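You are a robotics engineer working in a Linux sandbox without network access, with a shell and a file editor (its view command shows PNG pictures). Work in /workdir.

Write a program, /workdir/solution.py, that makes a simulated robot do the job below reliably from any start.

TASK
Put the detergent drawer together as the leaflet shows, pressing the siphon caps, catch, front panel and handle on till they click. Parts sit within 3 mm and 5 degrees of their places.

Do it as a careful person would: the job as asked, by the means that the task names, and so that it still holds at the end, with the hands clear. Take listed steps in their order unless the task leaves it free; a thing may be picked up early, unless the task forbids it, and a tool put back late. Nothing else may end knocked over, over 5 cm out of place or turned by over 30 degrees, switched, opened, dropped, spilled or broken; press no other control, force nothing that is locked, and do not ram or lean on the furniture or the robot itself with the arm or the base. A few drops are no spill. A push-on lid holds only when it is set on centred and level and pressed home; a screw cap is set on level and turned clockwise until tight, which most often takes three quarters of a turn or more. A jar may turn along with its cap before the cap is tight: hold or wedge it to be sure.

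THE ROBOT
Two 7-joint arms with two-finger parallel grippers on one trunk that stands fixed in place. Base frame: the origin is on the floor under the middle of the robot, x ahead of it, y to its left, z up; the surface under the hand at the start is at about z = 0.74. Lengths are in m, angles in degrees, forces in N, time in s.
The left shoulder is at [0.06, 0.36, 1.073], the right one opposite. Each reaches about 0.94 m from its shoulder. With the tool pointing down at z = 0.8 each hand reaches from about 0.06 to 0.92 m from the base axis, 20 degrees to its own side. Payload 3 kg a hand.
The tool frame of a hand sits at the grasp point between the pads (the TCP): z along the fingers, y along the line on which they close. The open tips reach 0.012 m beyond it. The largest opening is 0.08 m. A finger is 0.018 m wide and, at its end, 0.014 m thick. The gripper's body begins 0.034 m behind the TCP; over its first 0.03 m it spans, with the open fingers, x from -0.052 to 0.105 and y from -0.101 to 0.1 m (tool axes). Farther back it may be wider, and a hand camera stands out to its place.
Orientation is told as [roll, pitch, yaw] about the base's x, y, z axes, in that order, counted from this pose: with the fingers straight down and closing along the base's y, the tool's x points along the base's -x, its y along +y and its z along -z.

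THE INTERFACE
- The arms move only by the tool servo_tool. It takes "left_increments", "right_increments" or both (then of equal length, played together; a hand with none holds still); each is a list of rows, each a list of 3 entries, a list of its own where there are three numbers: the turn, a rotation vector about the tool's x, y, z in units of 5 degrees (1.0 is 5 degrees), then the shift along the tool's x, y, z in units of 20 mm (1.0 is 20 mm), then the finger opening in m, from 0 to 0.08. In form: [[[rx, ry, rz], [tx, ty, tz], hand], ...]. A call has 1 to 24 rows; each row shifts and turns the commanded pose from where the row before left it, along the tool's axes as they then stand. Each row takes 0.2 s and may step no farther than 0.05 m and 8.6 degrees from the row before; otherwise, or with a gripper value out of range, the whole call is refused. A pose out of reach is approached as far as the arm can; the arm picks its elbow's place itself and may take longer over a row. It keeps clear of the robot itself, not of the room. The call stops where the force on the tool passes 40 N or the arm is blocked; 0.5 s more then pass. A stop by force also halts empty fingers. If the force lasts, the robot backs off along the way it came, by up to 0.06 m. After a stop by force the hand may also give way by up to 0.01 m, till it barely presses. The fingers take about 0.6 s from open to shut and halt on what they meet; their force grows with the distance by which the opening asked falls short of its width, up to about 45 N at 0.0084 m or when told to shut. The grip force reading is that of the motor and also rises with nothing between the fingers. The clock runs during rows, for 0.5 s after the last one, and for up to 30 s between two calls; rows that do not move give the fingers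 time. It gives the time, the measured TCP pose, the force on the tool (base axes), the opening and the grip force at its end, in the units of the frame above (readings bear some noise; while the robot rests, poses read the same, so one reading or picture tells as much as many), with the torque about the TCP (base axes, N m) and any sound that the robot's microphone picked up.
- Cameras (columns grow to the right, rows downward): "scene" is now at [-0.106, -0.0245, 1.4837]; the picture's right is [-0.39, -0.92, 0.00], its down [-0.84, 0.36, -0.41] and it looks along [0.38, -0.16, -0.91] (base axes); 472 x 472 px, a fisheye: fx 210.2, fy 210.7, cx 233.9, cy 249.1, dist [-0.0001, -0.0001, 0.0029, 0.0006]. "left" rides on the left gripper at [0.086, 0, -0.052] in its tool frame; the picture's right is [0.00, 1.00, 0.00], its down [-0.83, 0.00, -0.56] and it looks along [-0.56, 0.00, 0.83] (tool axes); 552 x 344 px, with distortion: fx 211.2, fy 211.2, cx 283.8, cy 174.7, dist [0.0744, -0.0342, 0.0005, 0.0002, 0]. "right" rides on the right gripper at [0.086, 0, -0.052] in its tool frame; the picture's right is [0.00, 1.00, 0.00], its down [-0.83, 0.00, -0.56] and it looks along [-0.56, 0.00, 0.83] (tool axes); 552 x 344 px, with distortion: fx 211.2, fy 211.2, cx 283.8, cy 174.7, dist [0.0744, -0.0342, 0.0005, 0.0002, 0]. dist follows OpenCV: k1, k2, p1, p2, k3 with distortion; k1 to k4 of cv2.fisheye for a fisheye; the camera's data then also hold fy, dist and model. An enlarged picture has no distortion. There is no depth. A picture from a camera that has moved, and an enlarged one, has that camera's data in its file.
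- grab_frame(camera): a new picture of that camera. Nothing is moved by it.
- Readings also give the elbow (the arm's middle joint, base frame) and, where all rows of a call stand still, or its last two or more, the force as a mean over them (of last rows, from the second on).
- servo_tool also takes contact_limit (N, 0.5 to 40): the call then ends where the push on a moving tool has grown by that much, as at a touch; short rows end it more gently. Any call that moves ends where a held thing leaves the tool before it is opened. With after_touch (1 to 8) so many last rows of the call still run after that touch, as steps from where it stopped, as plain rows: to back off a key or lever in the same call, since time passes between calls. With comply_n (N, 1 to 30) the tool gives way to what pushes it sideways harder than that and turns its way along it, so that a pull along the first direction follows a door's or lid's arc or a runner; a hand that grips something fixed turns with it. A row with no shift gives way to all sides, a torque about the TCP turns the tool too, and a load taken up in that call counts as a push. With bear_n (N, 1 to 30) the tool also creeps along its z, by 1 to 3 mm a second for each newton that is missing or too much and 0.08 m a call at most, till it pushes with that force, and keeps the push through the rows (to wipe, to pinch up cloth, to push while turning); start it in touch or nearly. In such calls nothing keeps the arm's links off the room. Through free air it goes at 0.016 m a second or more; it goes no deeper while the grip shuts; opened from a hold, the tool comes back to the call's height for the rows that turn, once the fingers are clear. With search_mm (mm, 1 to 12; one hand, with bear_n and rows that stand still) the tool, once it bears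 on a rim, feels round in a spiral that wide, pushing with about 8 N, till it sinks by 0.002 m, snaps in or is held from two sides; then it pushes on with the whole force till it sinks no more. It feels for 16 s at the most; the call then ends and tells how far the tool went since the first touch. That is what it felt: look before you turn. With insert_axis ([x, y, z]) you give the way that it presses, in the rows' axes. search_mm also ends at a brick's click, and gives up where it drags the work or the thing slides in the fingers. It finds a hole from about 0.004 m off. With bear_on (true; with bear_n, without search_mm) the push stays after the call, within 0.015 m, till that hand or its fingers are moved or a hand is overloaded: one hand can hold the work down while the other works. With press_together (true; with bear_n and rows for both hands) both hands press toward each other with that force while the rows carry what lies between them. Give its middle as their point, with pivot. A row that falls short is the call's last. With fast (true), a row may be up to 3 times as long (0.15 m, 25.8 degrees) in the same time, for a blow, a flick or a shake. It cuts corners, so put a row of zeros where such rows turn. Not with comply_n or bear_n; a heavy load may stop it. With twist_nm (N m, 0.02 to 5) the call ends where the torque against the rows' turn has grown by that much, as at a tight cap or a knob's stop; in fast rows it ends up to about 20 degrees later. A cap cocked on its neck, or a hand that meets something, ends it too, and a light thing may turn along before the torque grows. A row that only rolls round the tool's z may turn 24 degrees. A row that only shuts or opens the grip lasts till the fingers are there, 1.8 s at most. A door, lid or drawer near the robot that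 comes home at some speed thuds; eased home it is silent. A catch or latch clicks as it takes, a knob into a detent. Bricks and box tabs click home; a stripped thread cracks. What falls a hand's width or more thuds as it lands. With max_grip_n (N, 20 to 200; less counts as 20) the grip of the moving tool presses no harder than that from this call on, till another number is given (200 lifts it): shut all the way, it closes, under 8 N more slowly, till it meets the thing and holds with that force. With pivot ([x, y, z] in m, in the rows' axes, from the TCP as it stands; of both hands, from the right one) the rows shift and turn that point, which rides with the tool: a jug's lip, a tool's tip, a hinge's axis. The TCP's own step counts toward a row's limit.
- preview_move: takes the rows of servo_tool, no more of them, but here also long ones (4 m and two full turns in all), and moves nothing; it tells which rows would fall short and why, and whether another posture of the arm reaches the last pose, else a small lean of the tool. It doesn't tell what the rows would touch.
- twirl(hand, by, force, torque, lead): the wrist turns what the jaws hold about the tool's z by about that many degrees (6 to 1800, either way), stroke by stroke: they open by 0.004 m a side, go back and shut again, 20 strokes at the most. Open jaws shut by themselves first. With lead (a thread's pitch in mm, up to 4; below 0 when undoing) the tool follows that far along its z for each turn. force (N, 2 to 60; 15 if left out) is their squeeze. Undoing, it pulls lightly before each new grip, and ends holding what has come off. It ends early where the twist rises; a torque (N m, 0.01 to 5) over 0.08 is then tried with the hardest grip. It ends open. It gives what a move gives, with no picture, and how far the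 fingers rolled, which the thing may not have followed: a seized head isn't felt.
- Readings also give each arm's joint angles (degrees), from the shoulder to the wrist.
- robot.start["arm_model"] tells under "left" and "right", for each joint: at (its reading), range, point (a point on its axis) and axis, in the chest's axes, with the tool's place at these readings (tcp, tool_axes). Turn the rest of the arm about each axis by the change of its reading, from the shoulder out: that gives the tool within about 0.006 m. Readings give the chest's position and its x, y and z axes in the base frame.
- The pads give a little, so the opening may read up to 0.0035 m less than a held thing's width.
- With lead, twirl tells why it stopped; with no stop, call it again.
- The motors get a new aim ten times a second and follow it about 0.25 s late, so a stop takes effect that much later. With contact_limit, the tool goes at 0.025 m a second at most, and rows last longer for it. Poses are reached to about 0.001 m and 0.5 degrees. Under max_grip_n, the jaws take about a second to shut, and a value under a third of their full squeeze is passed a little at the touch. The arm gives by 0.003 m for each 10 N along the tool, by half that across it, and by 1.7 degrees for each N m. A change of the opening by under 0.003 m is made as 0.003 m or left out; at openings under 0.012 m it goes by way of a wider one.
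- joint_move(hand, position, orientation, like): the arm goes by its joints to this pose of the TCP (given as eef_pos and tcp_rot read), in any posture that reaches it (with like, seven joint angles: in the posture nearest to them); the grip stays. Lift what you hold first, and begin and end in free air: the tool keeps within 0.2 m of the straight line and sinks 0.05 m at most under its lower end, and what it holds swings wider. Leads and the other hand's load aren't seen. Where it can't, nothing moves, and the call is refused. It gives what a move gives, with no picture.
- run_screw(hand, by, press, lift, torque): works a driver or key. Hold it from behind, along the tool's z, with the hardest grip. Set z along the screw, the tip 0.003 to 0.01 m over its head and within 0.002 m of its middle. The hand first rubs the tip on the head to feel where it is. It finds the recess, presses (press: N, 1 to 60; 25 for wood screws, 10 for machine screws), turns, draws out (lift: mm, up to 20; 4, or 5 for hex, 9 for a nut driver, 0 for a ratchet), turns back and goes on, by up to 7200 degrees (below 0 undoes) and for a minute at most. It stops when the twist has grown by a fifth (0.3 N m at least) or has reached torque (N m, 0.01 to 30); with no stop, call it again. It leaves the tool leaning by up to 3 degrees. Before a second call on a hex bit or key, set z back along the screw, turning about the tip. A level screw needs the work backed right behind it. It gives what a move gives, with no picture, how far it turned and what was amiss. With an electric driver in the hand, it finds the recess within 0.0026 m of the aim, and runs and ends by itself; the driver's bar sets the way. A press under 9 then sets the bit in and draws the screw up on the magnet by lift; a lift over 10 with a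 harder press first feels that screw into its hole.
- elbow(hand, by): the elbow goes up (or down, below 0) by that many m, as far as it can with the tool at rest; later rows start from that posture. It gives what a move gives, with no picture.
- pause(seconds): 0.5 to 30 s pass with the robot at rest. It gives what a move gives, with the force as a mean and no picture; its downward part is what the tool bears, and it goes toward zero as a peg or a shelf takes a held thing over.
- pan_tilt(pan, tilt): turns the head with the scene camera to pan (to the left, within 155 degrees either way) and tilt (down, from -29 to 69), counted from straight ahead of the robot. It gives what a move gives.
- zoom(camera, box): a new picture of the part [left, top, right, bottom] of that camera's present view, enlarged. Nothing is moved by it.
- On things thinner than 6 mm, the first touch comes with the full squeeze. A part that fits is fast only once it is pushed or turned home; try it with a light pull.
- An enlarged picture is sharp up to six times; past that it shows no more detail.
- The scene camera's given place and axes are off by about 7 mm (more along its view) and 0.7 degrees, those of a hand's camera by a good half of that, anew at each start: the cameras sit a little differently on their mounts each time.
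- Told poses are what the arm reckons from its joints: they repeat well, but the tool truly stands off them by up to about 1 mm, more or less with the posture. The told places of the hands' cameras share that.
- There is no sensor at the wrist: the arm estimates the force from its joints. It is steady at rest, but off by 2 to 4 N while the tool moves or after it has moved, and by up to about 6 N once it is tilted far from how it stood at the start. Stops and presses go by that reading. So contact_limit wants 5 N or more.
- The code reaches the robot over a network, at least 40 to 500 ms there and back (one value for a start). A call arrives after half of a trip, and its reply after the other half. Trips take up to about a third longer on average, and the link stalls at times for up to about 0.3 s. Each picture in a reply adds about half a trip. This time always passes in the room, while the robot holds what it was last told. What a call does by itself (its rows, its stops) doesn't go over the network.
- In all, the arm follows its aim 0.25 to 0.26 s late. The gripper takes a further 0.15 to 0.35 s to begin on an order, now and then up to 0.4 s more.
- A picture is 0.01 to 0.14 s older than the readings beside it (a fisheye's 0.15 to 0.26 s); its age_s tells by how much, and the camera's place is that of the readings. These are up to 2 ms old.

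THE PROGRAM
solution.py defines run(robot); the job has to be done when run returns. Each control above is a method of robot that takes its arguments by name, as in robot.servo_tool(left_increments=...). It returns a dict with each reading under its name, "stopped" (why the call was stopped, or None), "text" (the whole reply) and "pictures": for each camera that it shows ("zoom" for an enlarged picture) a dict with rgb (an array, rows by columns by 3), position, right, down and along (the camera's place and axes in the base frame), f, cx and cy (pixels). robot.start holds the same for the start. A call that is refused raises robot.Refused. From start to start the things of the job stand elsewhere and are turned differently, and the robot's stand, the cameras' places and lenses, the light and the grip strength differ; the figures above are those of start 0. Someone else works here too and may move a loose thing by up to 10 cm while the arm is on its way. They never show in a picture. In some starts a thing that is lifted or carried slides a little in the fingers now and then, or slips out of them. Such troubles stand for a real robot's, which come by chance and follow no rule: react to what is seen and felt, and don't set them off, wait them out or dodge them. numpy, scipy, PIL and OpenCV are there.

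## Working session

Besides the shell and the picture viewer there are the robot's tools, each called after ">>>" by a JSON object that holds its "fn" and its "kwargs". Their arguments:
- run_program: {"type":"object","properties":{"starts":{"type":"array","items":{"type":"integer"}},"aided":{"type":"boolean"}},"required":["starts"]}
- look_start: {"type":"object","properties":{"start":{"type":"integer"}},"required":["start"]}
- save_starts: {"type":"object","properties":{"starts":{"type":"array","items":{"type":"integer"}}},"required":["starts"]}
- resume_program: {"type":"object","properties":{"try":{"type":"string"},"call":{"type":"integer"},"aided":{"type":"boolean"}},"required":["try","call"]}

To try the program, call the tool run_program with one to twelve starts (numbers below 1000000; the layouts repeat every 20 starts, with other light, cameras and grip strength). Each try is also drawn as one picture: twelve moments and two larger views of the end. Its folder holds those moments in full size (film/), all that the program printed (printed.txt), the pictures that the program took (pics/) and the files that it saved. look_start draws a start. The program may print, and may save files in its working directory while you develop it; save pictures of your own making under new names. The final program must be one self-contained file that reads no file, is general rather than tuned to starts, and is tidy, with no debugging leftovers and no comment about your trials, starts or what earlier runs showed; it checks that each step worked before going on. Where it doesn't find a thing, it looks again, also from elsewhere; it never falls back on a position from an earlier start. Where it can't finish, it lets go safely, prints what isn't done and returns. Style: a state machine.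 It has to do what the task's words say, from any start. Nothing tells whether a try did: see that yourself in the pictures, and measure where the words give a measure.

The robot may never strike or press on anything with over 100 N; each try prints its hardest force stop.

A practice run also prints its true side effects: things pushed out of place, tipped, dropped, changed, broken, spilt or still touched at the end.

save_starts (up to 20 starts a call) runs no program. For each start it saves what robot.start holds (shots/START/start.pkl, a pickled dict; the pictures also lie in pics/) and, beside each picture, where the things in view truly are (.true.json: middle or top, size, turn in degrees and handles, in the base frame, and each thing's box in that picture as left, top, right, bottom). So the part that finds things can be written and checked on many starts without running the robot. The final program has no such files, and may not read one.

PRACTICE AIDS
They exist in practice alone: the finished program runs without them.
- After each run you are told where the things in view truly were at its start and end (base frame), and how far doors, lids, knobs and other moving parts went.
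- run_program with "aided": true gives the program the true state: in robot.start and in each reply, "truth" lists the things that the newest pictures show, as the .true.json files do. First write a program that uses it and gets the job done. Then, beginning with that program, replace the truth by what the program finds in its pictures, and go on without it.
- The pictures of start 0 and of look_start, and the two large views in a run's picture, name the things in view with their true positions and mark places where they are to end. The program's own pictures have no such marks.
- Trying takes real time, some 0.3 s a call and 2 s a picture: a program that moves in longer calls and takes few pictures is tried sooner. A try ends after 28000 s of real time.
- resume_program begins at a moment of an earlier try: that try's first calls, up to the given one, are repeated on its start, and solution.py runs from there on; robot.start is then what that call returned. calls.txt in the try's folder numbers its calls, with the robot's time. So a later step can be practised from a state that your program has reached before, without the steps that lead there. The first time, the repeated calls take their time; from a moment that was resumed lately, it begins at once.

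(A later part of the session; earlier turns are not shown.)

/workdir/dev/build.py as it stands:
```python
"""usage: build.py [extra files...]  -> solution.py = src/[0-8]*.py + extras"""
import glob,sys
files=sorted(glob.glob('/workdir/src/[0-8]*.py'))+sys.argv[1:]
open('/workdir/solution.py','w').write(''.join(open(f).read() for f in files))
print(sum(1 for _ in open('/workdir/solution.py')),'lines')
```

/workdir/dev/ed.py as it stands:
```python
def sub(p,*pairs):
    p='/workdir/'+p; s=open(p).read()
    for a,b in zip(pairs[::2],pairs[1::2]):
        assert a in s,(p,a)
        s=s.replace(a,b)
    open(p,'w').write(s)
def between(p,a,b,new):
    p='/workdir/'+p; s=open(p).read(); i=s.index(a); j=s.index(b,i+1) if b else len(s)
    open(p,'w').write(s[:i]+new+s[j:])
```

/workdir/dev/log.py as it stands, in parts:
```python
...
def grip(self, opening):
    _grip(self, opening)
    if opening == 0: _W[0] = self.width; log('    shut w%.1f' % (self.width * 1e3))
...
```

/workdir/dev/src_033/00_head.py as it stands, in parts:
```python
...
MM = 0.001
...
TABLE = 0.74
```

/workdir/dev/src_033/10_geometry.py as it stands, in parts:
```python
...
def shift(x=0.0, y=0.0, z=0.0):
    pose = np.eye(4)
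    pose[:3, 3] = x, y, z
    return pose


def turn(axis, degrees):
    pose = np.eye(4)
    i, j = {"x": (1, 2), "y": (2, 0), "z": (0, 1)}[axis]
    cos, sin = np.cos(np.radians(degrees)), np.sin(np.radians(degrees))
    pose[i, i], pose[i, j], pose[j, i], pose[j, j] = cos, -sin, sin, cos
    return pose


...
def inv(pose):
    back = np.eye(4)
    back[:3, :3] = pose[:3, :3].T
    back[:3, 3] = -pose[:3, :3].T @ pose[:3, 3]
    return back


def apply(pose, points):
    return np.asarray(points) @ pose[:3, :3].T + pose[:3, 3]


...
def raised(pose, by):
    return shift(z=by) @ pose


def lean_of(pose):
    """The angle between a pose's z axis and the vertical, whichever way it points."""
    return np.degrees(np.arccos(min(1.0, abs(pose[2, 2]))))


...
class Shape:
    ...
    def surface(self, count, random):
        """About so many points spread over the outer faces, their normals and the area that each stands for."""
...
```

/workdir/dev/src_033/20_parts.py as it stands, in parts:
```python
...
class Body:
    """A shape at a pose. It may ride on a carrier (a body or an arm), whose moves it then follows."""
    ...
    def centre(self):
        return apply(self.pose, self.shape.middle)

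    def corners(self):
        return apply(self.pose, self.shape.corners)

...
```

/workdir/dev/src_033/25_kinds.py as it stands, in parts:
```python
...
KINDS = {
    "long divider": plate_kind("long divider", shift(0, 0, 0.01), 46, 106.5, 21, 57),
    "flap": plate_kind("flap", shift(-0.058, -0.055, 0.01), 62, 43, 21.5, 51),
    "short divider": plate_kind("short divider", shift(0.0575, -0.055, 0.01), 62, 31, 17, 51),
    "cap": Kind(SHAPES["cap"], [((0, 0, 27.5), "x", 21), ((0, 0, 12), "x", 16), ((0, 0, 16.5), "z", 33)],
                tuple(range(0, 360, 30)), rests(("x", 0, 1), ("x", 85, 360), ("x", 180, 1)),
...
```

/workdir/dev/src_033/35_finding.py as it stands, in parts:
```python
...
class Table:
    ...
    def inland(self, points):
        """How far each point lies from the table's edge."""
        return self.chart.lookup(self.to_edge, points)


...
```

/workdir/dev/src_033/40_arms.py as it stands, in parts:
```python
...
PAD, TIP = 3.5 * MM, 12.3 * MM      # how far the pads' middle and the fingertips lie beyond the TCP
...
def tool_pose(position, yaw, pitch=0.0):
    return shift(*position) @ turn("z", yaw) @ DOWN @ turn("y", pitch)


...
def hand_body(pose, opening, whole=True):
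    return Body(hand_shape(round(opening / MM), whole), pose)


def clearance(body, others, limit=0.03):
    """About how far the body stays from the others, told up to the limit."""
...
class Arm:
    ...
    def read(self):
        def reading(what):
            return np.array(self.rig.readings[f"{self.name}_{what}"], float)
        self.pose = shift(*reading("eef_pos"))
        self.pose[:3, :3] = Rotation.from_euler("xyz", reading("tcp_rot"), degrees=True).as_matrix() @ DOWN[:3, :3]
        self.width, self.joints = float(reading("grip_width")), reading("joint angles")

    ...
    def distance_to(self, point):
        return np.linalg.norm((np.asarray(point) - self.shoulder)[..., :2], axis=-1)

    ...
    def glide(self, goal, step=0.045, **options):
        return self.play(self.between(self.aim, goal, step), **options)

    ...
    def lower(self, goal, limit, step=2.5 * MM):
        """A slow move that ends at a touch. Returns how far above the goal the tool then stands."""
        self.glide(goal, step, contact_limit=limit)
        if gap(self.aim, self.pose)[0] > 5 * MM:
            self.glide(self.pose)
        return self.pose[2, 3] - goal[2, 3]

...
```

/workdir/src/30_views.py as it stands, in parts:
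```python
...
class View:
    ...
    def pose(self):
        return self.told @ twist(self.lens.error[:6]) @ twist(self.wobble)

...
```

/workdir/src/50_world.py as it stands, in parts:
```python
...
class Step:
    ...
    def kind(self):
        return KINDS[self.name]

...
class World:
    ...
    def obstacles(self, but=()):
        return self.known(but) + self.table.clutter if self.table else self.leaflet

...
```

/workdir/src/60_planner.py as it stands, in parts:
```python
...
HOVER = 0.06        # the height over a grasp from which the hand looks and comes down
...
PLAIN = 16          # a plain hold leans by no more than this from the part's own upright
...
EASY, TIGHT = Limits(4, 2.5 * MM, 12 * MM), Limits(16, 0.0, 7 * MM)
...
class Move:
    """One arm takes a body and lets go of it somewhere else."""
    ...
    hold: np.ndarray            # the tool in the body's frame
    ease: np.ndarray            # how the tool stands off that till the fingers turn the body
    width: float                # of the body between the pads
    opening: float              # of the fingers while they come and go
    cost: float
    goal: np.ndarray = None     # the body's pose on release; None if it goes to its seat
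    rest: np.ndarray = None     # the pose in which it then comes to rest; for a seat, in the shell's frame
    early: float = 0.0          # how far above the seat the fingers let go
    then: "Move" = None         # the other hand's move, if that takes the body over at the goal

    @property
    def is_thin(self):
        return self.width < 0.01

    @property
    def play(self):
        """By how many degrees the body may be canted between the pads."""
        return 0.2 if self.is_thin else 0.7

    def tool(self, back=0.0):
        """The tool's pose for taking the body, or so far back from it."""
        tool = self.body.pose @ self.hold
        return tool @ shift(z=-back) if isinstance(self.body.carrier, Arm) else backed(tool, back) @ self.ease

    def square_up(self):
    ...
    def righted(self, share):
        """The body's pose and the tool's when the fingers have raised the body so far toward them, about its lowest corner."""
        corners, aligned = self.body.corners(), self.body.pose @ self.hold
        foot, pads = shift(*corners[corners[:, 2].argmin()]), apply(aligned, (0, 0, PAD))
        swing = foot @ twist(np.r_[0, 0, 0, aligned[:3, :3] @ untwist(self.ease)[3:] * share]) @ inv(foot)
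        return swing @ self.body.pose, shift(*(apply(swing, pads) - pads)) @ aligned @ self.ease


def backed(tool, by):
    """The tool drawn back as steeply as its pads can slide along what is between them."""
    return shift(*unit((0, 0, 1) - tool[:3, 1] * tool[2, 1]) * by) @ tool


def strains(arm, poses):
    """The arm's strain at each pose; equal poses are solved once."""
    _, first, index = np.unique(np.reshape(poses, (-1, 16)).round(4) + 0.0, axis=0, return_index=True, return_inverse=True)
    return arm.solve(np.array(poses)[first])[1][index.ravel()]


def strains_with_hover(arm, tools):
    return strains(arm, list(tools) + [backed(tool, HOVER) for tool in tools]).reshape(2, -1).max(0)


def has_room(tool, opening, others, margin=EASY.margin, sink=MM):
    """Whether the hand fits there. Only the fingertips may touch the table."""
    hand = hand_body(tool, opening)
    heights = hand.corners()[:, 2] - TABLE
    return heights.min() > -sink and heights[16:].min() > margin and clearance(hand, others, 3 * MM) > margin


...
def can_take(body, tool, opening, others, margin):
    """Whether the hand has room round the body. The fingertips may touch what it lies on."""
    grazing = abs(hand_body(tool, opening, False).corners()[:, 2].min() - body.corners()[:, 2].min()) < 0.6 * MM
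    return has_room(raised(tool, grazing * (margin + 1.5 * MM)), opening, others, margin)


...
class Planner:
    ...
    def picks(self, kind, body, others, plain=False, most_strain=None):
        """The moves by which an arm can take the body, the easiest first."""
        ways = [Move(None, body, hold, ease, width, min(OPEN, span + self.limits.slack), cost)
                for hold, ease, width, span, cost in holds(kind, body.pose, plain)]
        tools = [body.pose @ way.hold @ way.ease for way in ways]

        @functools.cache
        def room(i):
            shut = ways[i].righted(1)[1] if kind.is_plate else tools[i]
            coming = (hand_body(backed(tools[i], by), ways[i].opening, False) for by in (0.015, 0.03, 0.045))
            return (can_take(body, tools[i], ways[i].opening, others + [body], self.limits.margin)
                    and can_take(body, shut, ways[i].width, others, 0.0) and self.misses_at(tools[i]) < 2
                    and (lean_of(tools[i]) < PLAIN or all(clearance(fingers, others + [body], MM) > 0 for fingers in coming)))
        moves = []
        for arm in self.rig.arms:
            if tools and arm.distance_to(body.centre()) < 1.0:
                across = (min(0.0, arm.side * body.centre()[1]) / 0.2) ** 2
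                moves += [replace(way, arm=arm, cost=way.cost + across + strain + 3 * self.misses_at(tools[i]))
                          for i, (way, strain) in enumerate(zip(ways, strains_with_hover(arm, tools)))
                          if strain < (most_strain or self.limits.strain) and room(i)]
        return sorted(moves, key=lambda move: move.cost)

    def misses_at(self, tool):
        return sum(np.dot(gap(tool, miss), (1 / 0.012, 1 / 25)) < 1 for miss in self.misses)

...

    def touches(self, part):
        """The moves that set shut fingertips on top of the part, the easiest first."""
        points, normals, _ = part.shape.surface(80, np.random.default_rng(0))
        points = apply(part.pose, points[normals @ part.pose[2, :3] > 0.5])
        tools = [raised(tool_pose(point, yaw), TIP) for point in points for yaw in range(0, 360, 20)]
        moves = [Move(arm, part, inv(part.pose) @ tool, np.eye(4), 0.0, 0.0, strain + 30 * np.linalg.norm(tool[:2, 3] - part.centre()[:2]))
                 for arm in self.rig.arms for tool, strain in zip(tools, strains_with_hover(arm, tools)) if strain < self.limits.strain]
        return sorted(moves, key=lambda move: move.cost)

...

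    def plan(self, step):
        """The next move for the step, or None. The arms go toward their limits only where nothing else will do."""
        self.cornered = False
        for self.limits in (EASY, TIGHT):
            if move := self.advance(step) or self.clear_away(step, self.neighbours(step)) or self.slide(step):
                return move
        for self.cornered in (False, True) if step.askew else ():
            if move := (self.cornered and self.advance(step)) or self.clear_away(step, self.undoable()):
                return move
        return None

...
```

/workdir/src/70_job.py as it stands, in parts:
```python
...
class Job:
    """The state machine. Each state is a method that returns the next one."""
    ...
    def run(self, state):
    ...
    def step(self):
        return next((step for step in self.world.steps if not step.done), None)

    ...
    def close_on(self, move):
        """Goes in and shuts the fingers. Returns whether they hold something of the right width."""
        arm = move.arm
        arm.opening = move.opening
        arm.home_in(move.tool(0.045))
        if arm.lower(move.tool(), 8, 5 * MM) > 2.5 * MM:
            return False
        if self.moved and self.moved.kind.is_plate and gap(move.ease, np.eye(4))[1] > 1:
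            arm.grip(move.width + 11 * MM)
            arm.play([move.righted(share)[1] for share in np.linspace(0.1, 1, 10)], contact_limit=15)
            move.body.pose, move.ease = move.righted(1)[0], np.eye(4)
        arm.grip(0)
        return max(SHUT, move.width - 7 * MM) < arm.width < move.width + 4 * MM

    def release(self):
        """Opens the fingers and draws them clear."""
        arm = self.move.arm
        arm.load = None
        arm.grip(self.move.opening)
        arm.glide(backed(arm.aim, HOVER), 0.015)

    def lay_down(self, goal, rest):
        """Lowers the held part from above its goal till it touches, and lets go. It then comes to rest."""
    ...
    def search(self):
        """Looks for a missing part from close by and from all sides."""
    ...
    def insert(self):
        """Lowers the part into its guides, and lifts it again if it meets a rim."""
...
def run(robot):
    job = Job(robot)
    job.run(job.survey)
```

```bash
cd /workdir && python3 - <<'EOF'
import subprocess,re
out=subprocess.run('python3 dev/summ.py 030; python3 dev/summ.py 019',shell=True,capture_output=True,text=True).stdout
for name,body in re.findall(r'(\d+_start\d+).*\n(.*)',out):
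    m=re.search(r'\| insert[^|]*',body); print(name,m and m[0][:420])
EOF
for r in runs/030_*; do echo $r; grep -E "find insert|move (left|right) insert|^    then|DROPPED insert" $r/log.txt | awk '/insert/{p=1} p' | grep -A1 insert | grep -v "^--" | sed 's/truth.*\], \(.*\))\]/T \1/; s/\[[0-9, ]*\] \[[0-9. -]*\]//' | cut -c1-170 | grep -E "insert" | head -14; done
```

```text
030_start140 | insert c219:p[no plan] SURVEY(c219) p[no plan] SURVEY(c235) p[no plan] GIVEUP(c251)  
030_start141 | insert c160:p<R>aglc[thud][let fall 9/27] DROPPED(c170)  SEARCH(c171) [askew]Rok 
030_start142 | insert c241:Lok 
030_start143 | insert c205:p<R>aglc[let fall 14/17] DROPPED(c216)  SEARCH(c217) [askew]p<R>Dp<R>aRok 
030_start144 | insert c231:p<R>aglc[let fall 7/13] DROPPED(c242)  SEARCH(c243) [not found] SURVEY(c255) p<R>a SEARCH(c265) [askew]p<R>aglc[thud] SURVEY(c283)  DROPPED(c284)  SEARCH(c285) [askew]p<R>aglc[thud] GIVEUP(c303)  PUTDOWN(c303)  
030_start145 | insert c204:p<R>agl DROPPED(c210)  SEARCH(c211) [level]p<R>ap<R>aglc[let fall 8/22] DROPPED(c234)  SEARCH(c235) [askew]p<R>Dp<R>agl SEARCH(c274) [askew]p<R>Dp<R>agl DROPPED(c305)  SEARCH(c306) [level]Rok 
030_start146 | insert c251:p<R>aglcAIcAIPok 
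030_start147 | insert c242:p<R>aglc[thud][let fall 19/29] DROPPED(c253)  SEARCH(c254) [level]p<R>aglcAIcAIPok 
019_start80 | insert c280:p<R>agl DROPPED(c287)  SEARCH(c288) [level]Rok 
019_start81 | insert c205:Rok 
019_start82 | insert c386:p<L>aglc[thud][let fall 3/8] DROPPED(c397)  SEARCH(c398) [level]p<L>aglcAIcAIcAIcAIPok 
019_start83 | insert c273:p<R>aglc[thud][let fall 6/17] DROPPED(c285)  SEARCH(c286) [level]Rok 
019_start84 | insert c165:Rok 
019_start85 | insert c218:p<R>aglc[let fall 12/23] DROPPED(c229)  SEARCH(c230) [askew]p<R>DRok 
019_start86 | insert c555:p SEARCH(c555)  SURVEY(c555) p SEARCH(c581)  SURVEY(c581) p SEARCH(c605)  SURVEY(c605) p SEARCH(c631)  SURVEY(c631) p SEARCH(c658)  SURVEY(c658) p SEARCH(c686)  SURVEY(c686) p SEARCH(c712)  GIVEUP(c712)  
019_start87 | insert c387:p<R>aglc[let fall 11/16] DROPPED(c397)  SEARCH(c398) [not found] SURVEY(c409) p<R>Dp<R>DRok 
runs/030_start140
runs/030_start141
    move right insert seat pick [588.0 -228.0 798.0 | 180.0 0.0 -20.0] w4 cost 0.0 early 0
DROPPED insert c170 t398 v39
    find insert  ('[560.1 -172.4 746.1 | 7.9 -0.3 20.5]', array([ 561., -176.,  776.]), 'tilt 8') T -160.0, 8
    move right insert seat pick [562.6 -179.9 803.5 | -179.7 7.9 -69.5] w4 cost 0.1 early 0
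runs/030_start142
    move left insert seat pick [469.4 191.3 798.0 | -180.0 0.0 -130.0] w4 cost 0.0 early 0
runs/030_start143
    move right insert seat pick [720.9 -288.2 798.0 | -180.0 0.0 -90.0] w4 cost 0.0 early 0
DROPPED insert c216 t463 v45
    find insert  ('[492.2 -270.2 772.0 | -127.2 89.5 -84.9]', array([ 514., -250.,  772.]), 'tilt 90') T 42.0, 90
    move right insert [578.7 -542.3 742.6 | 0.0 5.0 60.0] pick [508.8 -254.8 802.7 | -179.4 -45.3 -138.1] w64 cost 7.3 early 0
    move right insert seat pick [580.0 -540.0 798.0 | -180.0 -0.0 150.0] w4 cost 0.0 early 0
    move right insert seat pick [569.5 -559.0 798.4 | -180.0 0.0 140.5] w4 cost 0.0 early 0
runs/030_start144
    move right insert seat pick [789.8 -284.9 798.0 | 180.0 0.0 -30.0] w4 cost 0.2 early 0
DROPPED insert c242 t519 v55
    find insert  False T 169.0, 149
    move right insert [610.0 -300.0 770.0 | 0.0 88.5 0.0] pick [803.2 -183.6 802.4 | 180.0 -1.5 -15.0] w64 cost 1.0 early 0
    find insert  ('[794.4 -178.8 793.4 | 179.9 -30.9 -11.2]', array([ 809., -182.,  768.]), 'tilt 149') T 169.0, 149
    move right insert [654.8 -325.7 776.9 | 180.0 -81.5 120.0] pick [828.3 -185.6 794.4 | -179.9 0.9 168.7] w64 cost 9.4 early 0
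DROPPED insert c284 t632 v69
    find insert  ('[500.6 -273.4 793.1 | -179.6 31.2 -121.1]', array([ 509., -260.,  767.]), 'tilt 149') T -122.0, 149
    move right insert [625.0 -326.0 770.0 | -0.0 88.5 60.0] pick [519.5 -242.3 793.8 | -179.7 -28.8 -121.4] w64 cost 3.8 early 0
runs/030_start145
    move right insert seat pick [612.0 -349.8 798.0 | 180.0 0.0 -80.0] w4 cost 0.1 early 0
DROPPED insert c210 t454 v47
    find insert  ('[623.7 -351.5 740.4 | 0.0 -0.0 3.5]', array([ 624., -352.,  770.]), 'tilt 0') T -177.0, 0
    move right insert seat pick [623.7 -351.5 798.4 | -180.0 0.0 -86.5] w4 cost 0.1 early 0
    move right insert seat pick [663.5 -262.0 798.1 | -180.0 0.0 -86.2] w4 cost 0.1 early 0
DROPPED insert c234 t514 v53
    find insert  ('[612.0 -375.8 792.2 | -180.0 -31.3 -31.4]', array([ 625., -384.,  767.]), 'tilt 149') T 148.0, 149
    move right insert [655.0 -386.0 770.0 | 0.0 -88.5 -120.0] pick [643.0 -394.7 793.0 | -180.0 28.7 -31.4] w64 cost 3.4 early 0
    move right insert [670.0 -360.0 740.0 | 0.0 0.0 -120.0] pick [684.9 -334.1 774.0 | -180.0 -43.5 -120.0] w36 cost 6.7 early 0
    find insert  ('[657.1 -401.7 771.9 | -151.1 -89.4 33.8]', array([ 671., -375.,  772.]), 'tilt 91') T -117.0, 90
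    move right insert [670.0 -360.0 740.0 | 0.0 0.0 -120.0] pick [684.6 -348.4 773.7 | 179.6 -45.6 -116.9] w36 cost 7.0 early 0
    move right insert seat pick [670.0 -360.0 798.0 | 180.0 0.0 150.0] w4 cost 0.1 early 0
DROPPED insert c305 t683 v67
    find insert  ('[680.6 -358.7 740.4 | 0.0 -0.0 61.3]', array([ 681., -359.,  770.]), 'tilt 0') T 61.0, 0
runs/030_start146
    move right insert [640.0 -330.0 740.0 | 0.0 0.0 0.0] pick [613.6 -320.9 798.0 | 180.0 0.0 -70.0] w4 cost -0.2 early 0
    move right insert seat pick [640.0 -330.0 798.0 | -180.0 0.0 -90.0] w4 cost 0.0 early 0
runs/030_start147
    move right insert seat pick [844.2 -338.6 798.0 | 180.0 0.0 95.0] w4 cost 0.4 early 0
DROPPED insert c253 t565 v57
    find insert  ('[766.9 -178.6 740.4 | -0.0 0.0 103.4]', array([ 767., -179.,  770.]), 'tilt 0') T 103.0, 0
    move right insert seat pick [766.9 -178.6 798.4 | 180.0 -0.0 13.4] w4 cost 0.2 early 0
```

```bash
cd /workdir && cat > /tmp/e.py <<'EOF'
exec(open('/workdir/dev/ed.py').read())
sub('src/60_planner.py',
'''    then: "Move" = None         # the other hand's move, if that takes the body over at the goal
''','''    then: "Move" = None         # the other hand's move, if that takes the body over at the goal
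    tuck: float = 0.0           # how far the fingers go in along their own axis, under an overhang
''',
'''        tool = self.body.pose @ self.hold
        return tool @ shift(z=-back) if isinstance(self.body.carrier, Arm) else backed(tool, back) @ self.ease
''','''        along = back if isinstance(self.body.carrier, Arm) else np.clip(back, 0, self.tuck)
        return backed(self.body.pose @ self.hold @ shift(z=-along), back - along) @ self.ease
''',
'''def strains(arm, poses):''','''def tuck_under(body, tool, opening):
    """How far the fingers must draw back along their own axis before they can rise past the body."""
    rising = (hand_body(backed(tool, by), opening, False) for by in (0.015, 0.03, 0.045))
    return 0.025 * (lean_of(tool) > PLAIN and any(clearance(fingers, [body], MM) < 0 for fingers in rising))


def strains(arm, poses):''',
'''        def room(i):
            shut = ways[i].righted(1)[1] if kind.is_plate else tools[i]
            coming = (hand_body(backed(tools[i], by), ways[i].opening, False) for by in (0.015, 0.03, 0.045))
            return (can_take(body, tools[i], ways[i].opening, others + [body], self.limits.margin)
                    and can_take(body, shut, ways[i].width, others, 0.0) and self.misses_at(tools[i]) < 2
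                    and (lean_of(tools[i]) < PLAIN or all(clearance(fingers, others + [body], MM) > 0 for fingers in coming)))
''','''        def room(i):
            way, tool = ways[i], tools[i]
            shut = way.righted(1)[1] if kind.is_plate else tool
            if (self.misses_at(tool) > 1 or not can_take(body, tool, way.opening, others + [body], self.limits.margin)
                    or not can_take(body, shut, way.width, others, 0.0)):
                return False
            way.tuck = tuck_under(body, tool, way.opening)
            return not way.tuck or all(has_room(way.tool(back), way.opening, others + [body], 0.0) for back in (0.025, 0.04, HOVER))
''',
'''cost=way.cost + across + strain + 3 * self.misses_at(tools[i]))''','''cost=way.cost + across + strain + 3 * self.misses_at(tools[i]) + 80 * way.tuck)''')
between('src/60_planner.py','    def touches(self, part):','    def plan(self, step):','''    def touches(self, part, others):
        """The moves that set shut fingertips on top of the part, each with the point that it touches."""
        points, normals, _ = part.shape.surface(80, np.random.default_rng(0))
        ways = list(itertools.product(apply(part.pose, points[normals @ part.pose[2, :3] > 0.5]), range(0, 360, 20), (0, -30, 30)))
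        tools = [tool_pose(point, yaw, pitch) @ shift(np.sign(pitch) * 9.5 * MM, 0, -TIP) for point, yaw, pitch in ways]
        return [(Move(arm, part, inv(part.pose) @ tool, np.eye(4), 0.0, 0.0, strain + abs(pitch) / 10), point)
                for arm in self.rig.arms for (point, _, pitch), tool, strain in zip(ways, tools, strains_with_hover(arm, tools))
                if strain < self.limits.strain and has_room(raised(tool, 3 * MM), 0.0, others + [part], MM)]

    def drag(self, step):
        """A move that draws a loose part under the fingertips away from other things or into reach, or None.
        Inside the shell only a cap is drawn, and rolled if possible: the shell tends to follow what slides in it."""
        part, others = step.part, self.world.obstacles(but=[step.part])
        floor, lengths, lift, bearings = 2.5 * MM, (0.06, 0.12, 0.2), 0.0, [turn("z", bearing)[:3, 0] for bearing in range(0, 360, 8)]
        if part.carrier and step.name == "cap":
            floor, lengths, lift = 6.5 * MM, (0.015, 0.03, 0.05), 0.03
            bearings = [bearing for bearing in bearings if self.cornered or abs(bearing @ part.pose[:3, 2]) < 0.6]
        if part.corners()[:, 2].min() > TABLE + floor or (self.limits is EASY and not step.kind.is_plate):
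            return None

        def room(pose, by, limit):
            return clearance(Body(part.shape, raised(pose, by)), others, limit)

        def handiness(pose):
            reach = min(arm.distance_to(apply(pose, part.shape.middle)) for arm in self.rig.arms)
            return room(pose, lift, 0.09) - 2 * max(0.0, abs(reach - 0.56) - 0.2)
        now, ways = handiness(part.pose), []
        for length, bearing in itertools.product(lengths, bearings):
            path = [shift(*bearing * way) @ part.pose for way in np.arange(length, MM, -lengths[0] / 3)]
            gain = handiness(path[0]) - now
            if gain > lengths[0] / 4 and self.world.table.inland(apply(path[0], part.shape.corners)).min() > 0.03:
                if all(room(pose, 4 * MM, MM) > 0 for pose in path):
                    ways.append((0.2 * length - gain, bearing, path))
        touches = self.touches(part, others) if ways else []
        for _, bearing, path in sorted(ways, key=lambda way: way[0])[:20]:
            # So that the part neither tips nor spins, the push should meet the table under its middle.
            astray = [np.linalg.norm((point + 0.5 * (point[2] - TABLE) * bearing - part.centre())[:2]) for _, point in touches]
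            for i in np.argsort([move.cost + 60 * off for (move, _), off in zip(touches, astray)])[:100]:
                move, tools = touches[i][0], [pose @ touches[i][0].hold for pose in path]
                if all(has_room(tool, 0.0, others, MM) for tool in tools) and strains(move.arm, tools).max() < self.limits.strain:
                    return replace(move, goal=path[0], rest=path[0])
        return None

''')
sub('src/70_job.py',
'''        if arm.lower(move.tool(), 8, 5 * MM) > 2.5 * MM:
            return False
''','''        if any(arm.lower(move.tool(back), 8, 5 * MM) > 2.5 * MM for back in dict.fromkeys((move.tuck, 0.0))):
            return False
''',
'''        arm.grip(self.move.opening)
        arm.glide(backed(arm.aim, HOVER), 0.015)
''','''        arm.grip(self.move.opening)
        out = arm.aim @ shift(z=-tuck_under(self.move.body, arm.aim, arm.opening))
        arm.play(arm.between(arm.aim, out, 0.015) + arm.between(out, backed(out, HOVER), 0.015))
''')
EOF
python3 /tmp/e.py && python3 dev/build.py dev/log.py && timeout 300 python3 dev/t_case.py 033_start157:s132_slide:5 033_start157:s122_plan:5 030_start143:s2[23]?_search:5 030_start145:s24?_search:5 030_start145:s2[78]?_search:5; timeout 200 python3 dev/t_plan.py 17
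```

```text
2535 lines
033_start157:s132_slide:5 insert insert l w64 lean 45 ease 0 hold [-30.9 0.0 22.5 | 180.00 -45.00 -0.00] down [790.0 0.0 740.0 | 0.00 0.00 -90.00] easy 0s
033_start157:s122_plan:5 insert slide easy 2s
030_start143:s2[23]?_search:5 insert insert r w64 lean 45 ease 0 hold [-30.9 0.0 22.5 | -180.00 45.00 -180.00] down [580.0 -540.0 740.0 | 0.00 0.00 60.00] easy 0s
030_start145:s24?_search:5 insert insert r w64 lean 29 ease 0 hold [31.4 0.0 18.2 | 0.00 -60.00 -0.00] down [655.0 -386.0 770.0 | 0.00 -88.50 -120.00] easy 1s
030_start145:s2[78]?_search:5 insert insert r w64 lean 46 ease 0 hold [30.9 0.0 22.5 | 180.00 45.00 0.00] down [670.0 -360.0 740.0 | 0.00 0.00 -60.00] easy 0s
17 lon:L0>0 fla:L0>0 sho:L0>0 cap:R0>0 cap:R0>0 SLIDE(r -6,4,0 2s) [L45>45 0.79,0.00] ins:R8>8 cat:R0>0 pan:L0>0 han:R0>0 4s
```

```bash
cd /workdir && cat > dev/insert_only.py <<'EOF'


# ======== practice only: the insert and the handle only, dropped often
_START = int(re.search(r'start(\d+)', os.getcwd())[1])
_CHANCE = 0.0 if _START % 20 == 17 else 1.0
if _START in (197, 217): del KINDS['insert'].grips[4], KINDS['insert'].grips[2]
_plan3 = Job.plan
def plan(self):
    while self.step and self.step.name != 'insert': self.step.done = True
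    return _plan3(self)
Job.plan = plan
MOST_SURVEYS = 3
_again = Job.lift
def lift(self):
    if self.visits[self.dropped, self.step] < 3 and self.move.goal is None: _ASKED.clear()
    return _again(self)
lift.__name__ = 'lift'
Job.lift = lift
EOF
python3 dev/build.py dev/log.py dev/inject.py dev/insert_only.py
```

```text
2586 lines
```

>>> {"fn": "run_program", "kwargs": {"starts": [177,197,217,160,161,163,164,165], "aided": true}}

```text
start 177: the program ran to its end; ended at 154 s after 72 calls; force stops 0; side effects: none; picture: runs/034_start177/film.png
truly, at the start (base frame, m): drawer shell middle [0.66, -0.03, 0.765], turned 4.0 degrees; long divider middle [0.641, 0.281, 0.781], turned -3.0 degrees; short divider middle [0.582, 0.227, 0.781], turned -93.0 degrees; liquid flap middle [0.589, 0.342, 0.781], turned -93.0 degrees; softener insert middle [0.86, 0.019, 0.77], turned -172.0 degrees; siphon cap middle [0.651, -0.179, 0.756], turned -94.0 degrees; siphon cap middle [0.506, -0.227, 0.756], turned -90.0 degrees; stop catch middle [0.661, -0.235, 0.755], turned -98.0 degrees; front panel middle [0.699, 0.278, 0.788], turned -93.0 degrees; pull handle middle [0.754, -0.261, 0.754], turned 177.0 degrees; slotted holder middle [0.641, 0.281, 0.757], turned -93.0 degrees
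truly, at the end (base frame, m): drawer shell middle [0.619, 0.034, 0.765], turned 4.0 degrees; long divider middle [0.641, 0.281, 0.781], turned -3.0 degrees; short divider middle [0.582, 0.227, 0.781], turned -93.0 degrees; liquid flap middle [0.589, 0.342, 0.781], turned -93.0 degrees; softener insert middle [0.668, -0.013, 0.774], turned -176.0 degrees; siphon cap middle [0.651, -0.179, 0.756], turned -94.0 degrees; siphon cap middle [0.506, -0.227, 0.756], turned -90.0 degrees; stop catch middle [0.661, -0.235, 0.755], turned -98.0 degrees; front panel middle [0.699, 0.278, 0.788], turned -93.0 degrees; pull handle middle [0.754, -0.261, 0.754], turned 177.0 degrees; slotted holder middle [0.641, 0.281, 0.757], turned -93.0 degrees
The drawer is put together.

start 197: the program ran to its end; ended at 154 s after 59 calls; force stops 0; side effects: none; picture: runs/034_start197/film.png
truly, at the start (base frame, m): drawer shell middle [0.66, -0.031, 0.765], turned 4.0 degrees; long divider middle [0.641, 0.281, 0.781], turned -3.0 degrees; short divider middle [0.582, 0.227, 0.781], turned -93.0 degrees; liquid flap middle [0.589, 0.342, 0.781], turned -93.0 degrees; softener insert middle [0.86, 0.019, 0.77], turned -172.0 degrees; siphon cap middle [0.651, -0.179, 0.756], turned -94.0 degrees; siphon cap middle [0.506, -0.227, 0.756], turned -90.0 degrees; stop catch middle [0.661, -0.235, 0.755], turned -98.0 degrees; front panel middle [0.699, 0.278, 0.788], turned -93.0 degrees; pull handle middle [0.754, -0.261, 0.754], turned 177.0 degrees; slotted holder middle [0.641, 0.281, 0.757], turned -93.0 degrees
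truly, at the end (base frame, m): drawer shell middle [0.66, -0.031, 0.765], turned 4.0 degrees; long divider middle [0.641, 0.281, 0.781], turned -3.0 degrees; short divider middle [0.582, 0.227, 0.781], turned -93.0 degrees; liquid flap middle [0.589, 0.342, 0.781], turned -93.0 degrees; softener insert middle [0.709, -0.077, 0.774], turned -176.0 degrees; siphon cap middle [0.651, -0.179, 0.756], turned -94.0 degrees; siphon cap middle [0.506, -0.227, 0.756], turned -90.0 degrees; stop catch middle [0.661, -0.235, 0.755], turned -98.0 degrees; front panel middle [0.699, 0.278, 0.788], turned -93.0 degrees; pull handle middle [0.754, -0.261, 0.754], turned 177.0 degrees; slotted holder middle [0.641, 0.281, 0.757], turned -93.0 degrees
The drawer is put together.

start 217: the program ran to its end; ended at 151 s after 61 calls; force stops 0; side effects: none; picture: runs/034_start217/film.png
truly, at the start (base frame, m): drawer shell middle [0.66, -0.031, 0.765], turned 4.0 degrees; long divider middle [0.641, 0.281, 0.781], turned -3.0 degrees; short divider middle [0.582, 0.227, 0.781], turned -93.0 degrees; liquid flap middle [0.589, 0.342, 0.781], turned -93.0 degrees; softener insert middle [0.86, 0.019, 0.77], turned -172.0 degrees; siphon cap middle [0.651, -0.179, 0.756], turned -94.0 degrees; siphon cap middle [0.506, -0.227, 0.756], turned -90.0 degrees; stop catch middle [0.661, -0.235, 0.755], turned -98.0 degrees; front panel middle [0.699, 0.278, 0.788], turned -93.0 degrees; pull handle middle [0.754, -0.261, 0.754], turned 177.0 degrees; slotted holder middle [0.641, 0.281, 0.757], turned -93.0 degrees
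truly, at the end (base frame, m): drawer shell middle [0.66, -0.031, 0.765], turned 4.0 degrees; long divider middle [0.641, 0.281, 0.781], turned -3.0 degrees; short divider middle [0.582, 0.227, 0.781], turned -93.0 degrees; liquid flap middle [0.589, 0.342, 0.781], turned -93.0 degrees; softener insert middle [0.71, -0.078, 0.774], turned -176.0 degrees; siphon cap middle [0.651, -0.179, 0.756], turned -94.0 degrees; siphon cap middle [0.506, -0.227, 0.756], turned -90.0 degrees; stop catch middle [0.661, -0.235, 0.755], turned -98.0 degrees; front panel middle [0.699, 0.278, 0.788], turned -93.0 degrees; pull handle middle [0.754, -0.261, 0.754], turned 177.0 degrees; slotted holder middle [0.641, 0.281, 0.757], turned -93.0 degrees
The drawer is put together.

start 160: the program ran to its end; ended at 408 s after 170 calls; force stops 0; side effects: none; picture: runs/034_start160/film.png
truly, at the start (base frame, m): drawer shell middle [0.64, -0.074, 0.765], turned -86.0 degrees; long divider middle [0.522, 0.232, 0.781], turned 14.0 degrees; short divider middle [0.483, 0.162, 0.781], turned -76.0 degrees; liquid flap middle [0.454, 0.273, 0.781], turned -76.0 degrees; softener insert middle [0.727, -0.229, 0.77], turned -70.0 degrees; siphon cap middle [0.471, -0.191, 0.749], turned 49.0 degrees; siphon cap middle [0.521, -0.213, 0.756], turned -60.0 degrees; stop catch middle [0.429, -0.325, 0.755], turned -90.0 degrees; front panel middle [0.578, 0.246, 0.788], turned -76.0 degrees; pull handle middle [0.78, -0.409, 0.754], turned -4.0 degrees; slotted holder middle [0.522, 0.232, 0.757], turned -76.0 degrees
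truly, at the end (base frame, m): drawer shell middle [0.64, -0.073, 0.765], turned -86.0 degrees; long divider middle [0.522, 0.232, 0.781], turned 14.0 degrees; short divider middle [0.483, 0.162, 0.781], turned -76.0 degrees; liquid flap middle [0.454, 0.273, 0.781], turned -76.0 degrees; softener insert middle [0.593, -0.122, 0.774], turned 94.0 degrees; siphon cap middle [0.471, -0.191, 0.749], turned 49.0 degrees; siphon cap middle [0.521, -0.213, 0.756], turned -60.0 degrees; stop catch middle [0.429, -0.325, 0.755], turned -90.0 degrees; front panel middle [0.578, 0.246, 0.788], turned -76.0 degrees; pull handle middle [0.78, -0.409, 0.754], turned -4.0 degrees; slotted holder middle [0.522, 0.232, 0.757], turned -76.0 degrees
The drawer is put together.

start 161: the program ran to its end; ended at 1135 s after 457 calls; force stops 0; side effects: none; picture: runs/034_start161/film.png
truly, at the start (base frame, m): drawer shell middle [0.546, -0.047, 0.765], turned -92.0 degrees; long divider middle [0.578, 0.221, 0.781], turned -15.0 degrees; short divider middle [0.51, 0.18, 0.781], turned -105.0 degrees; liquid flap middle [0.541, 0.291, 0.781], turned -105.0 degrees; softener insert middle [0.587, -0.227, 0.77], turned -108.0 degrees; siphon cap middle [0.542, -0.309, 0.756], turned -77.0 degrees; siphon cap middle [0.477, -0.235, 0.756], turned -81.0 degrees; stop catch middle [0.499, -0.39, 0.755], turned -56.0 degrees; front panel middle [0.635, 0.205, 0.788], turned -105.0 degrees; pull handle middle [0.593, -0.348, 0.754], turned -85.0 degrees; slotted holder middle [0.578, 0.221, 0.757], turned -105.0 degrees
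truly, at the end (base frame, m): drawer shell middle [0.546, -0.047, 0.765], turned -92.0 degrees; long divider middle [0.578, 0.221, 0.781], turned -15.0 degrees; short divider middle [0.51, 0.18, 0.781], turned -105.0 degrees; liquid flap middle [0.541, 0.291, 0.781], turned -105.0 degrees; softener insert middle [0.495, -0.09, 0.774], turned -92.0 degrees; siphon cap middle [0.557, -0.375, 0.749], turned 130.0 degrees; siphon cap middle [0.477, -0.235, 0.756], turned -81.0 degrees; stop catch middle [0.486, -0.401, 0.755], turned -69.0 degrees; front panel middle [0.635, 0.205, 0.788], turned -105.0 degrees; pull handle middle [0.597, -0.356, 0.754], turned -91.0 degrees; slotted holder middle [0.578, 0.221, 0.757], turned -105.0 degrees
The drawer is put together.

start 163: the program ran to its end; ended at 688 s after 279 calls; force stops 0; side effects: none; picture: runs/034_start163/film.png
truly, at the start (base frame, m): drawer shell middle [0.645, -0.08, 0.765], turned -90.0 degrees; long divider middle [0.612, 0.187, 0.781], turned 24.0 degrees; short divider middle [0.584, 0.112, 0.781], turned -66.0 degrees; liquid flap middle [0.538, 0.218, 0.781], turned -66.0 degrees; softener insert middle [0.721, -0.288, 0.77], turned -2.0 degrees; siphon cap middle [0.575, -0.205, 0.749], turned 160.0 degrees; siphon cap middle [0.557, -0.276, 0.749], turned 36.0 degrees; stop catch middle [0.596, -0.371, 0.755], turned -112.0 degrees; front panel middle [0.665, 0.21, 0.788], turned -66.0 degrees; pull handle middle [0.626, -0.286, 0.754], turned 68.0 degrees; slotted holder middle [0.612, 0.187, 0.757], turned -66.0 degrees; leaflet middle [0.898, -0.04, 0.873], turned -88.0 degrees
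truly, at the end (base frame, m): drawer shell middle [0.645, -0.081, 0.765], turned -90.0 degrees; long divider middle [0.612, 0.187, 0.781], turned 24.0 degrees; short divider middle [0.584, 0.112, 0.781], turned -66.0 degrees; liquid flap middle [0.538, 0.218, 0.781], turned -66.0 degrees; softener insert middle [0.594, -0.126, 0.774], turned -90.0 degrees; siphon cap middle [0.605, -0.18, 0.749], turned 31.0 degrees; siphon cap middle [0.543, -0.352, 0.749], turned 78.0 degrees; stop catch middle [0.596, -0.373, 0.755], turned -112.0 degrees; front panel middle [0.665, 0.21, 0.788], turned -66.0 degrees; pull handle middle [0.647, -0.295, 0.748], turned 69.0 degrees
The drawer is put together.

start 164: the program ran to its end; ended at 258 s after 106 calls; force stops 0; side effects: none; picture: runs/034_start164/film.png
truly, at the start (base frame, m): drawer shell middle [0.617, -0.076, 0.765], turned 180.0 degrees; long divider middle [0.718, 0.196, 0.781], turned -17.0 degrees; short divider middle [0.648, 0.157, 0.781], turned -107.0 degrees; liquid flap middle [0.682, 0.267, 0.781], turned -107.0 degrees; softener insert middle [0.792, -0.286, 0.77], turned 58.0 degrees; siphon cap middle [0.646, -0.283, 0.749], turned 55.0 degrees; siphon cap middle [0.703, -0.27, 0.756], turned -95.0 degrees; stop catch middle [0.625, -0.41, 0.755], turned -87.0 degrees; front panel middle [0.774, 0.179, 0.788], turned -107.0 degrees; pull handle middle [0.663, -0.467, 0.754], turned -1.0 degrees; slotted holder middle [0.718, 0.196, 0.757], turned -107.0 degrees
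truly, at the end (base frame, m): drawer shell middle [0.616, -0.076, 0.765], turned 179.0 degrees; long divider middle [0.718, 0.196, 0.781], turned -17.0 degrees; short divider middle [0.648, 0.157, 0.781], turned -107.0 degrees; liquid flap middle [0.682, 0.267, 0.781], turned -107.0 degrees; softener insert middle [0.572, -0.025, 0.774], turned 0.0 degrees; siphon cap middle [0.615, -0.327, 0.749], turned -33.0 degrees; siphon cap middle [0.7, -0.309, 0.749], turned -152.0 degrees; stop catch middle [0.625, -0.41, 0.755], turned -87.0 degrees; front panel middle [0.774, 0.179, 0.788], turned -107.0 degrees; pull handle middle [0.663, -0.467, 0.754], turned -1.0 degrees
The drawer is put together.

start 165: the program ran to its end; ended at 708 s after 280 calls; force stops 0; side effects: none; picture: runs/034_start165/film.png
truly, at the start (base frame, m): drawer shell middle [0.528, -0.147, 0.765], turned -123.0 degrees; long divider middle [0.549, 0.149, 0.781], turned -19.0 degrees; short divider middle [0.478, 0.112, 0.781], turned -109.0 degrees; liquid flap middle [0.516, 0.221, 0.781], turned -109.0 degrees; softener insert middle [0.612, -0.352, 0.77], turned -172.0 degrees; siphon cap middle [0.498, -0.354, 0.749], turned -168.0 degrees; siphon cap middle [0.492, -0.426, 0.756], turned -83.0 degrees; stop catch middle [0.404, -0.347, 0.748], turned -75.0 degrees; front panel middle [0.605, 0.13, 0.788], turned -109.0 degrees; pull handle middle [0.62, -0.512, 0.754], turned -29.0 degrees; slotted holder middle [0.549, 0.149, 0.757], turned -109.0 degrees
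truly, at the end (base frame, m): drawer shell middle [0.528, -0.146, 0.765], turned -122.0 degrees; long divider middle [0.549, 0.149, 0.781], turned -19.0 degrees; short divider middle [0.478, 0.112, 0.781], turned -109.0 degrees; liquid flap middle [0.516, 0.221, 0.781], turned -109.0 degrees; softener insert middle [0.462, -0.157, 0.774], turned 58.0 degrees; siphon cap middle [0.498, -0.354, 0.749], turned -168.0 degrees; siphon cap middle [0.492, -0.426, 0.756], turned -83.0 degrees; stop catch middle [0.404, -0.347, 0.748], turned -75.0 degrees; front panel middle [0.605, 0.13, 0.788], turned -109.0 degrees; pull handle middle [0.62, -0.512, 0.754], turned -29.0 degrees
The drawer is put together.
```

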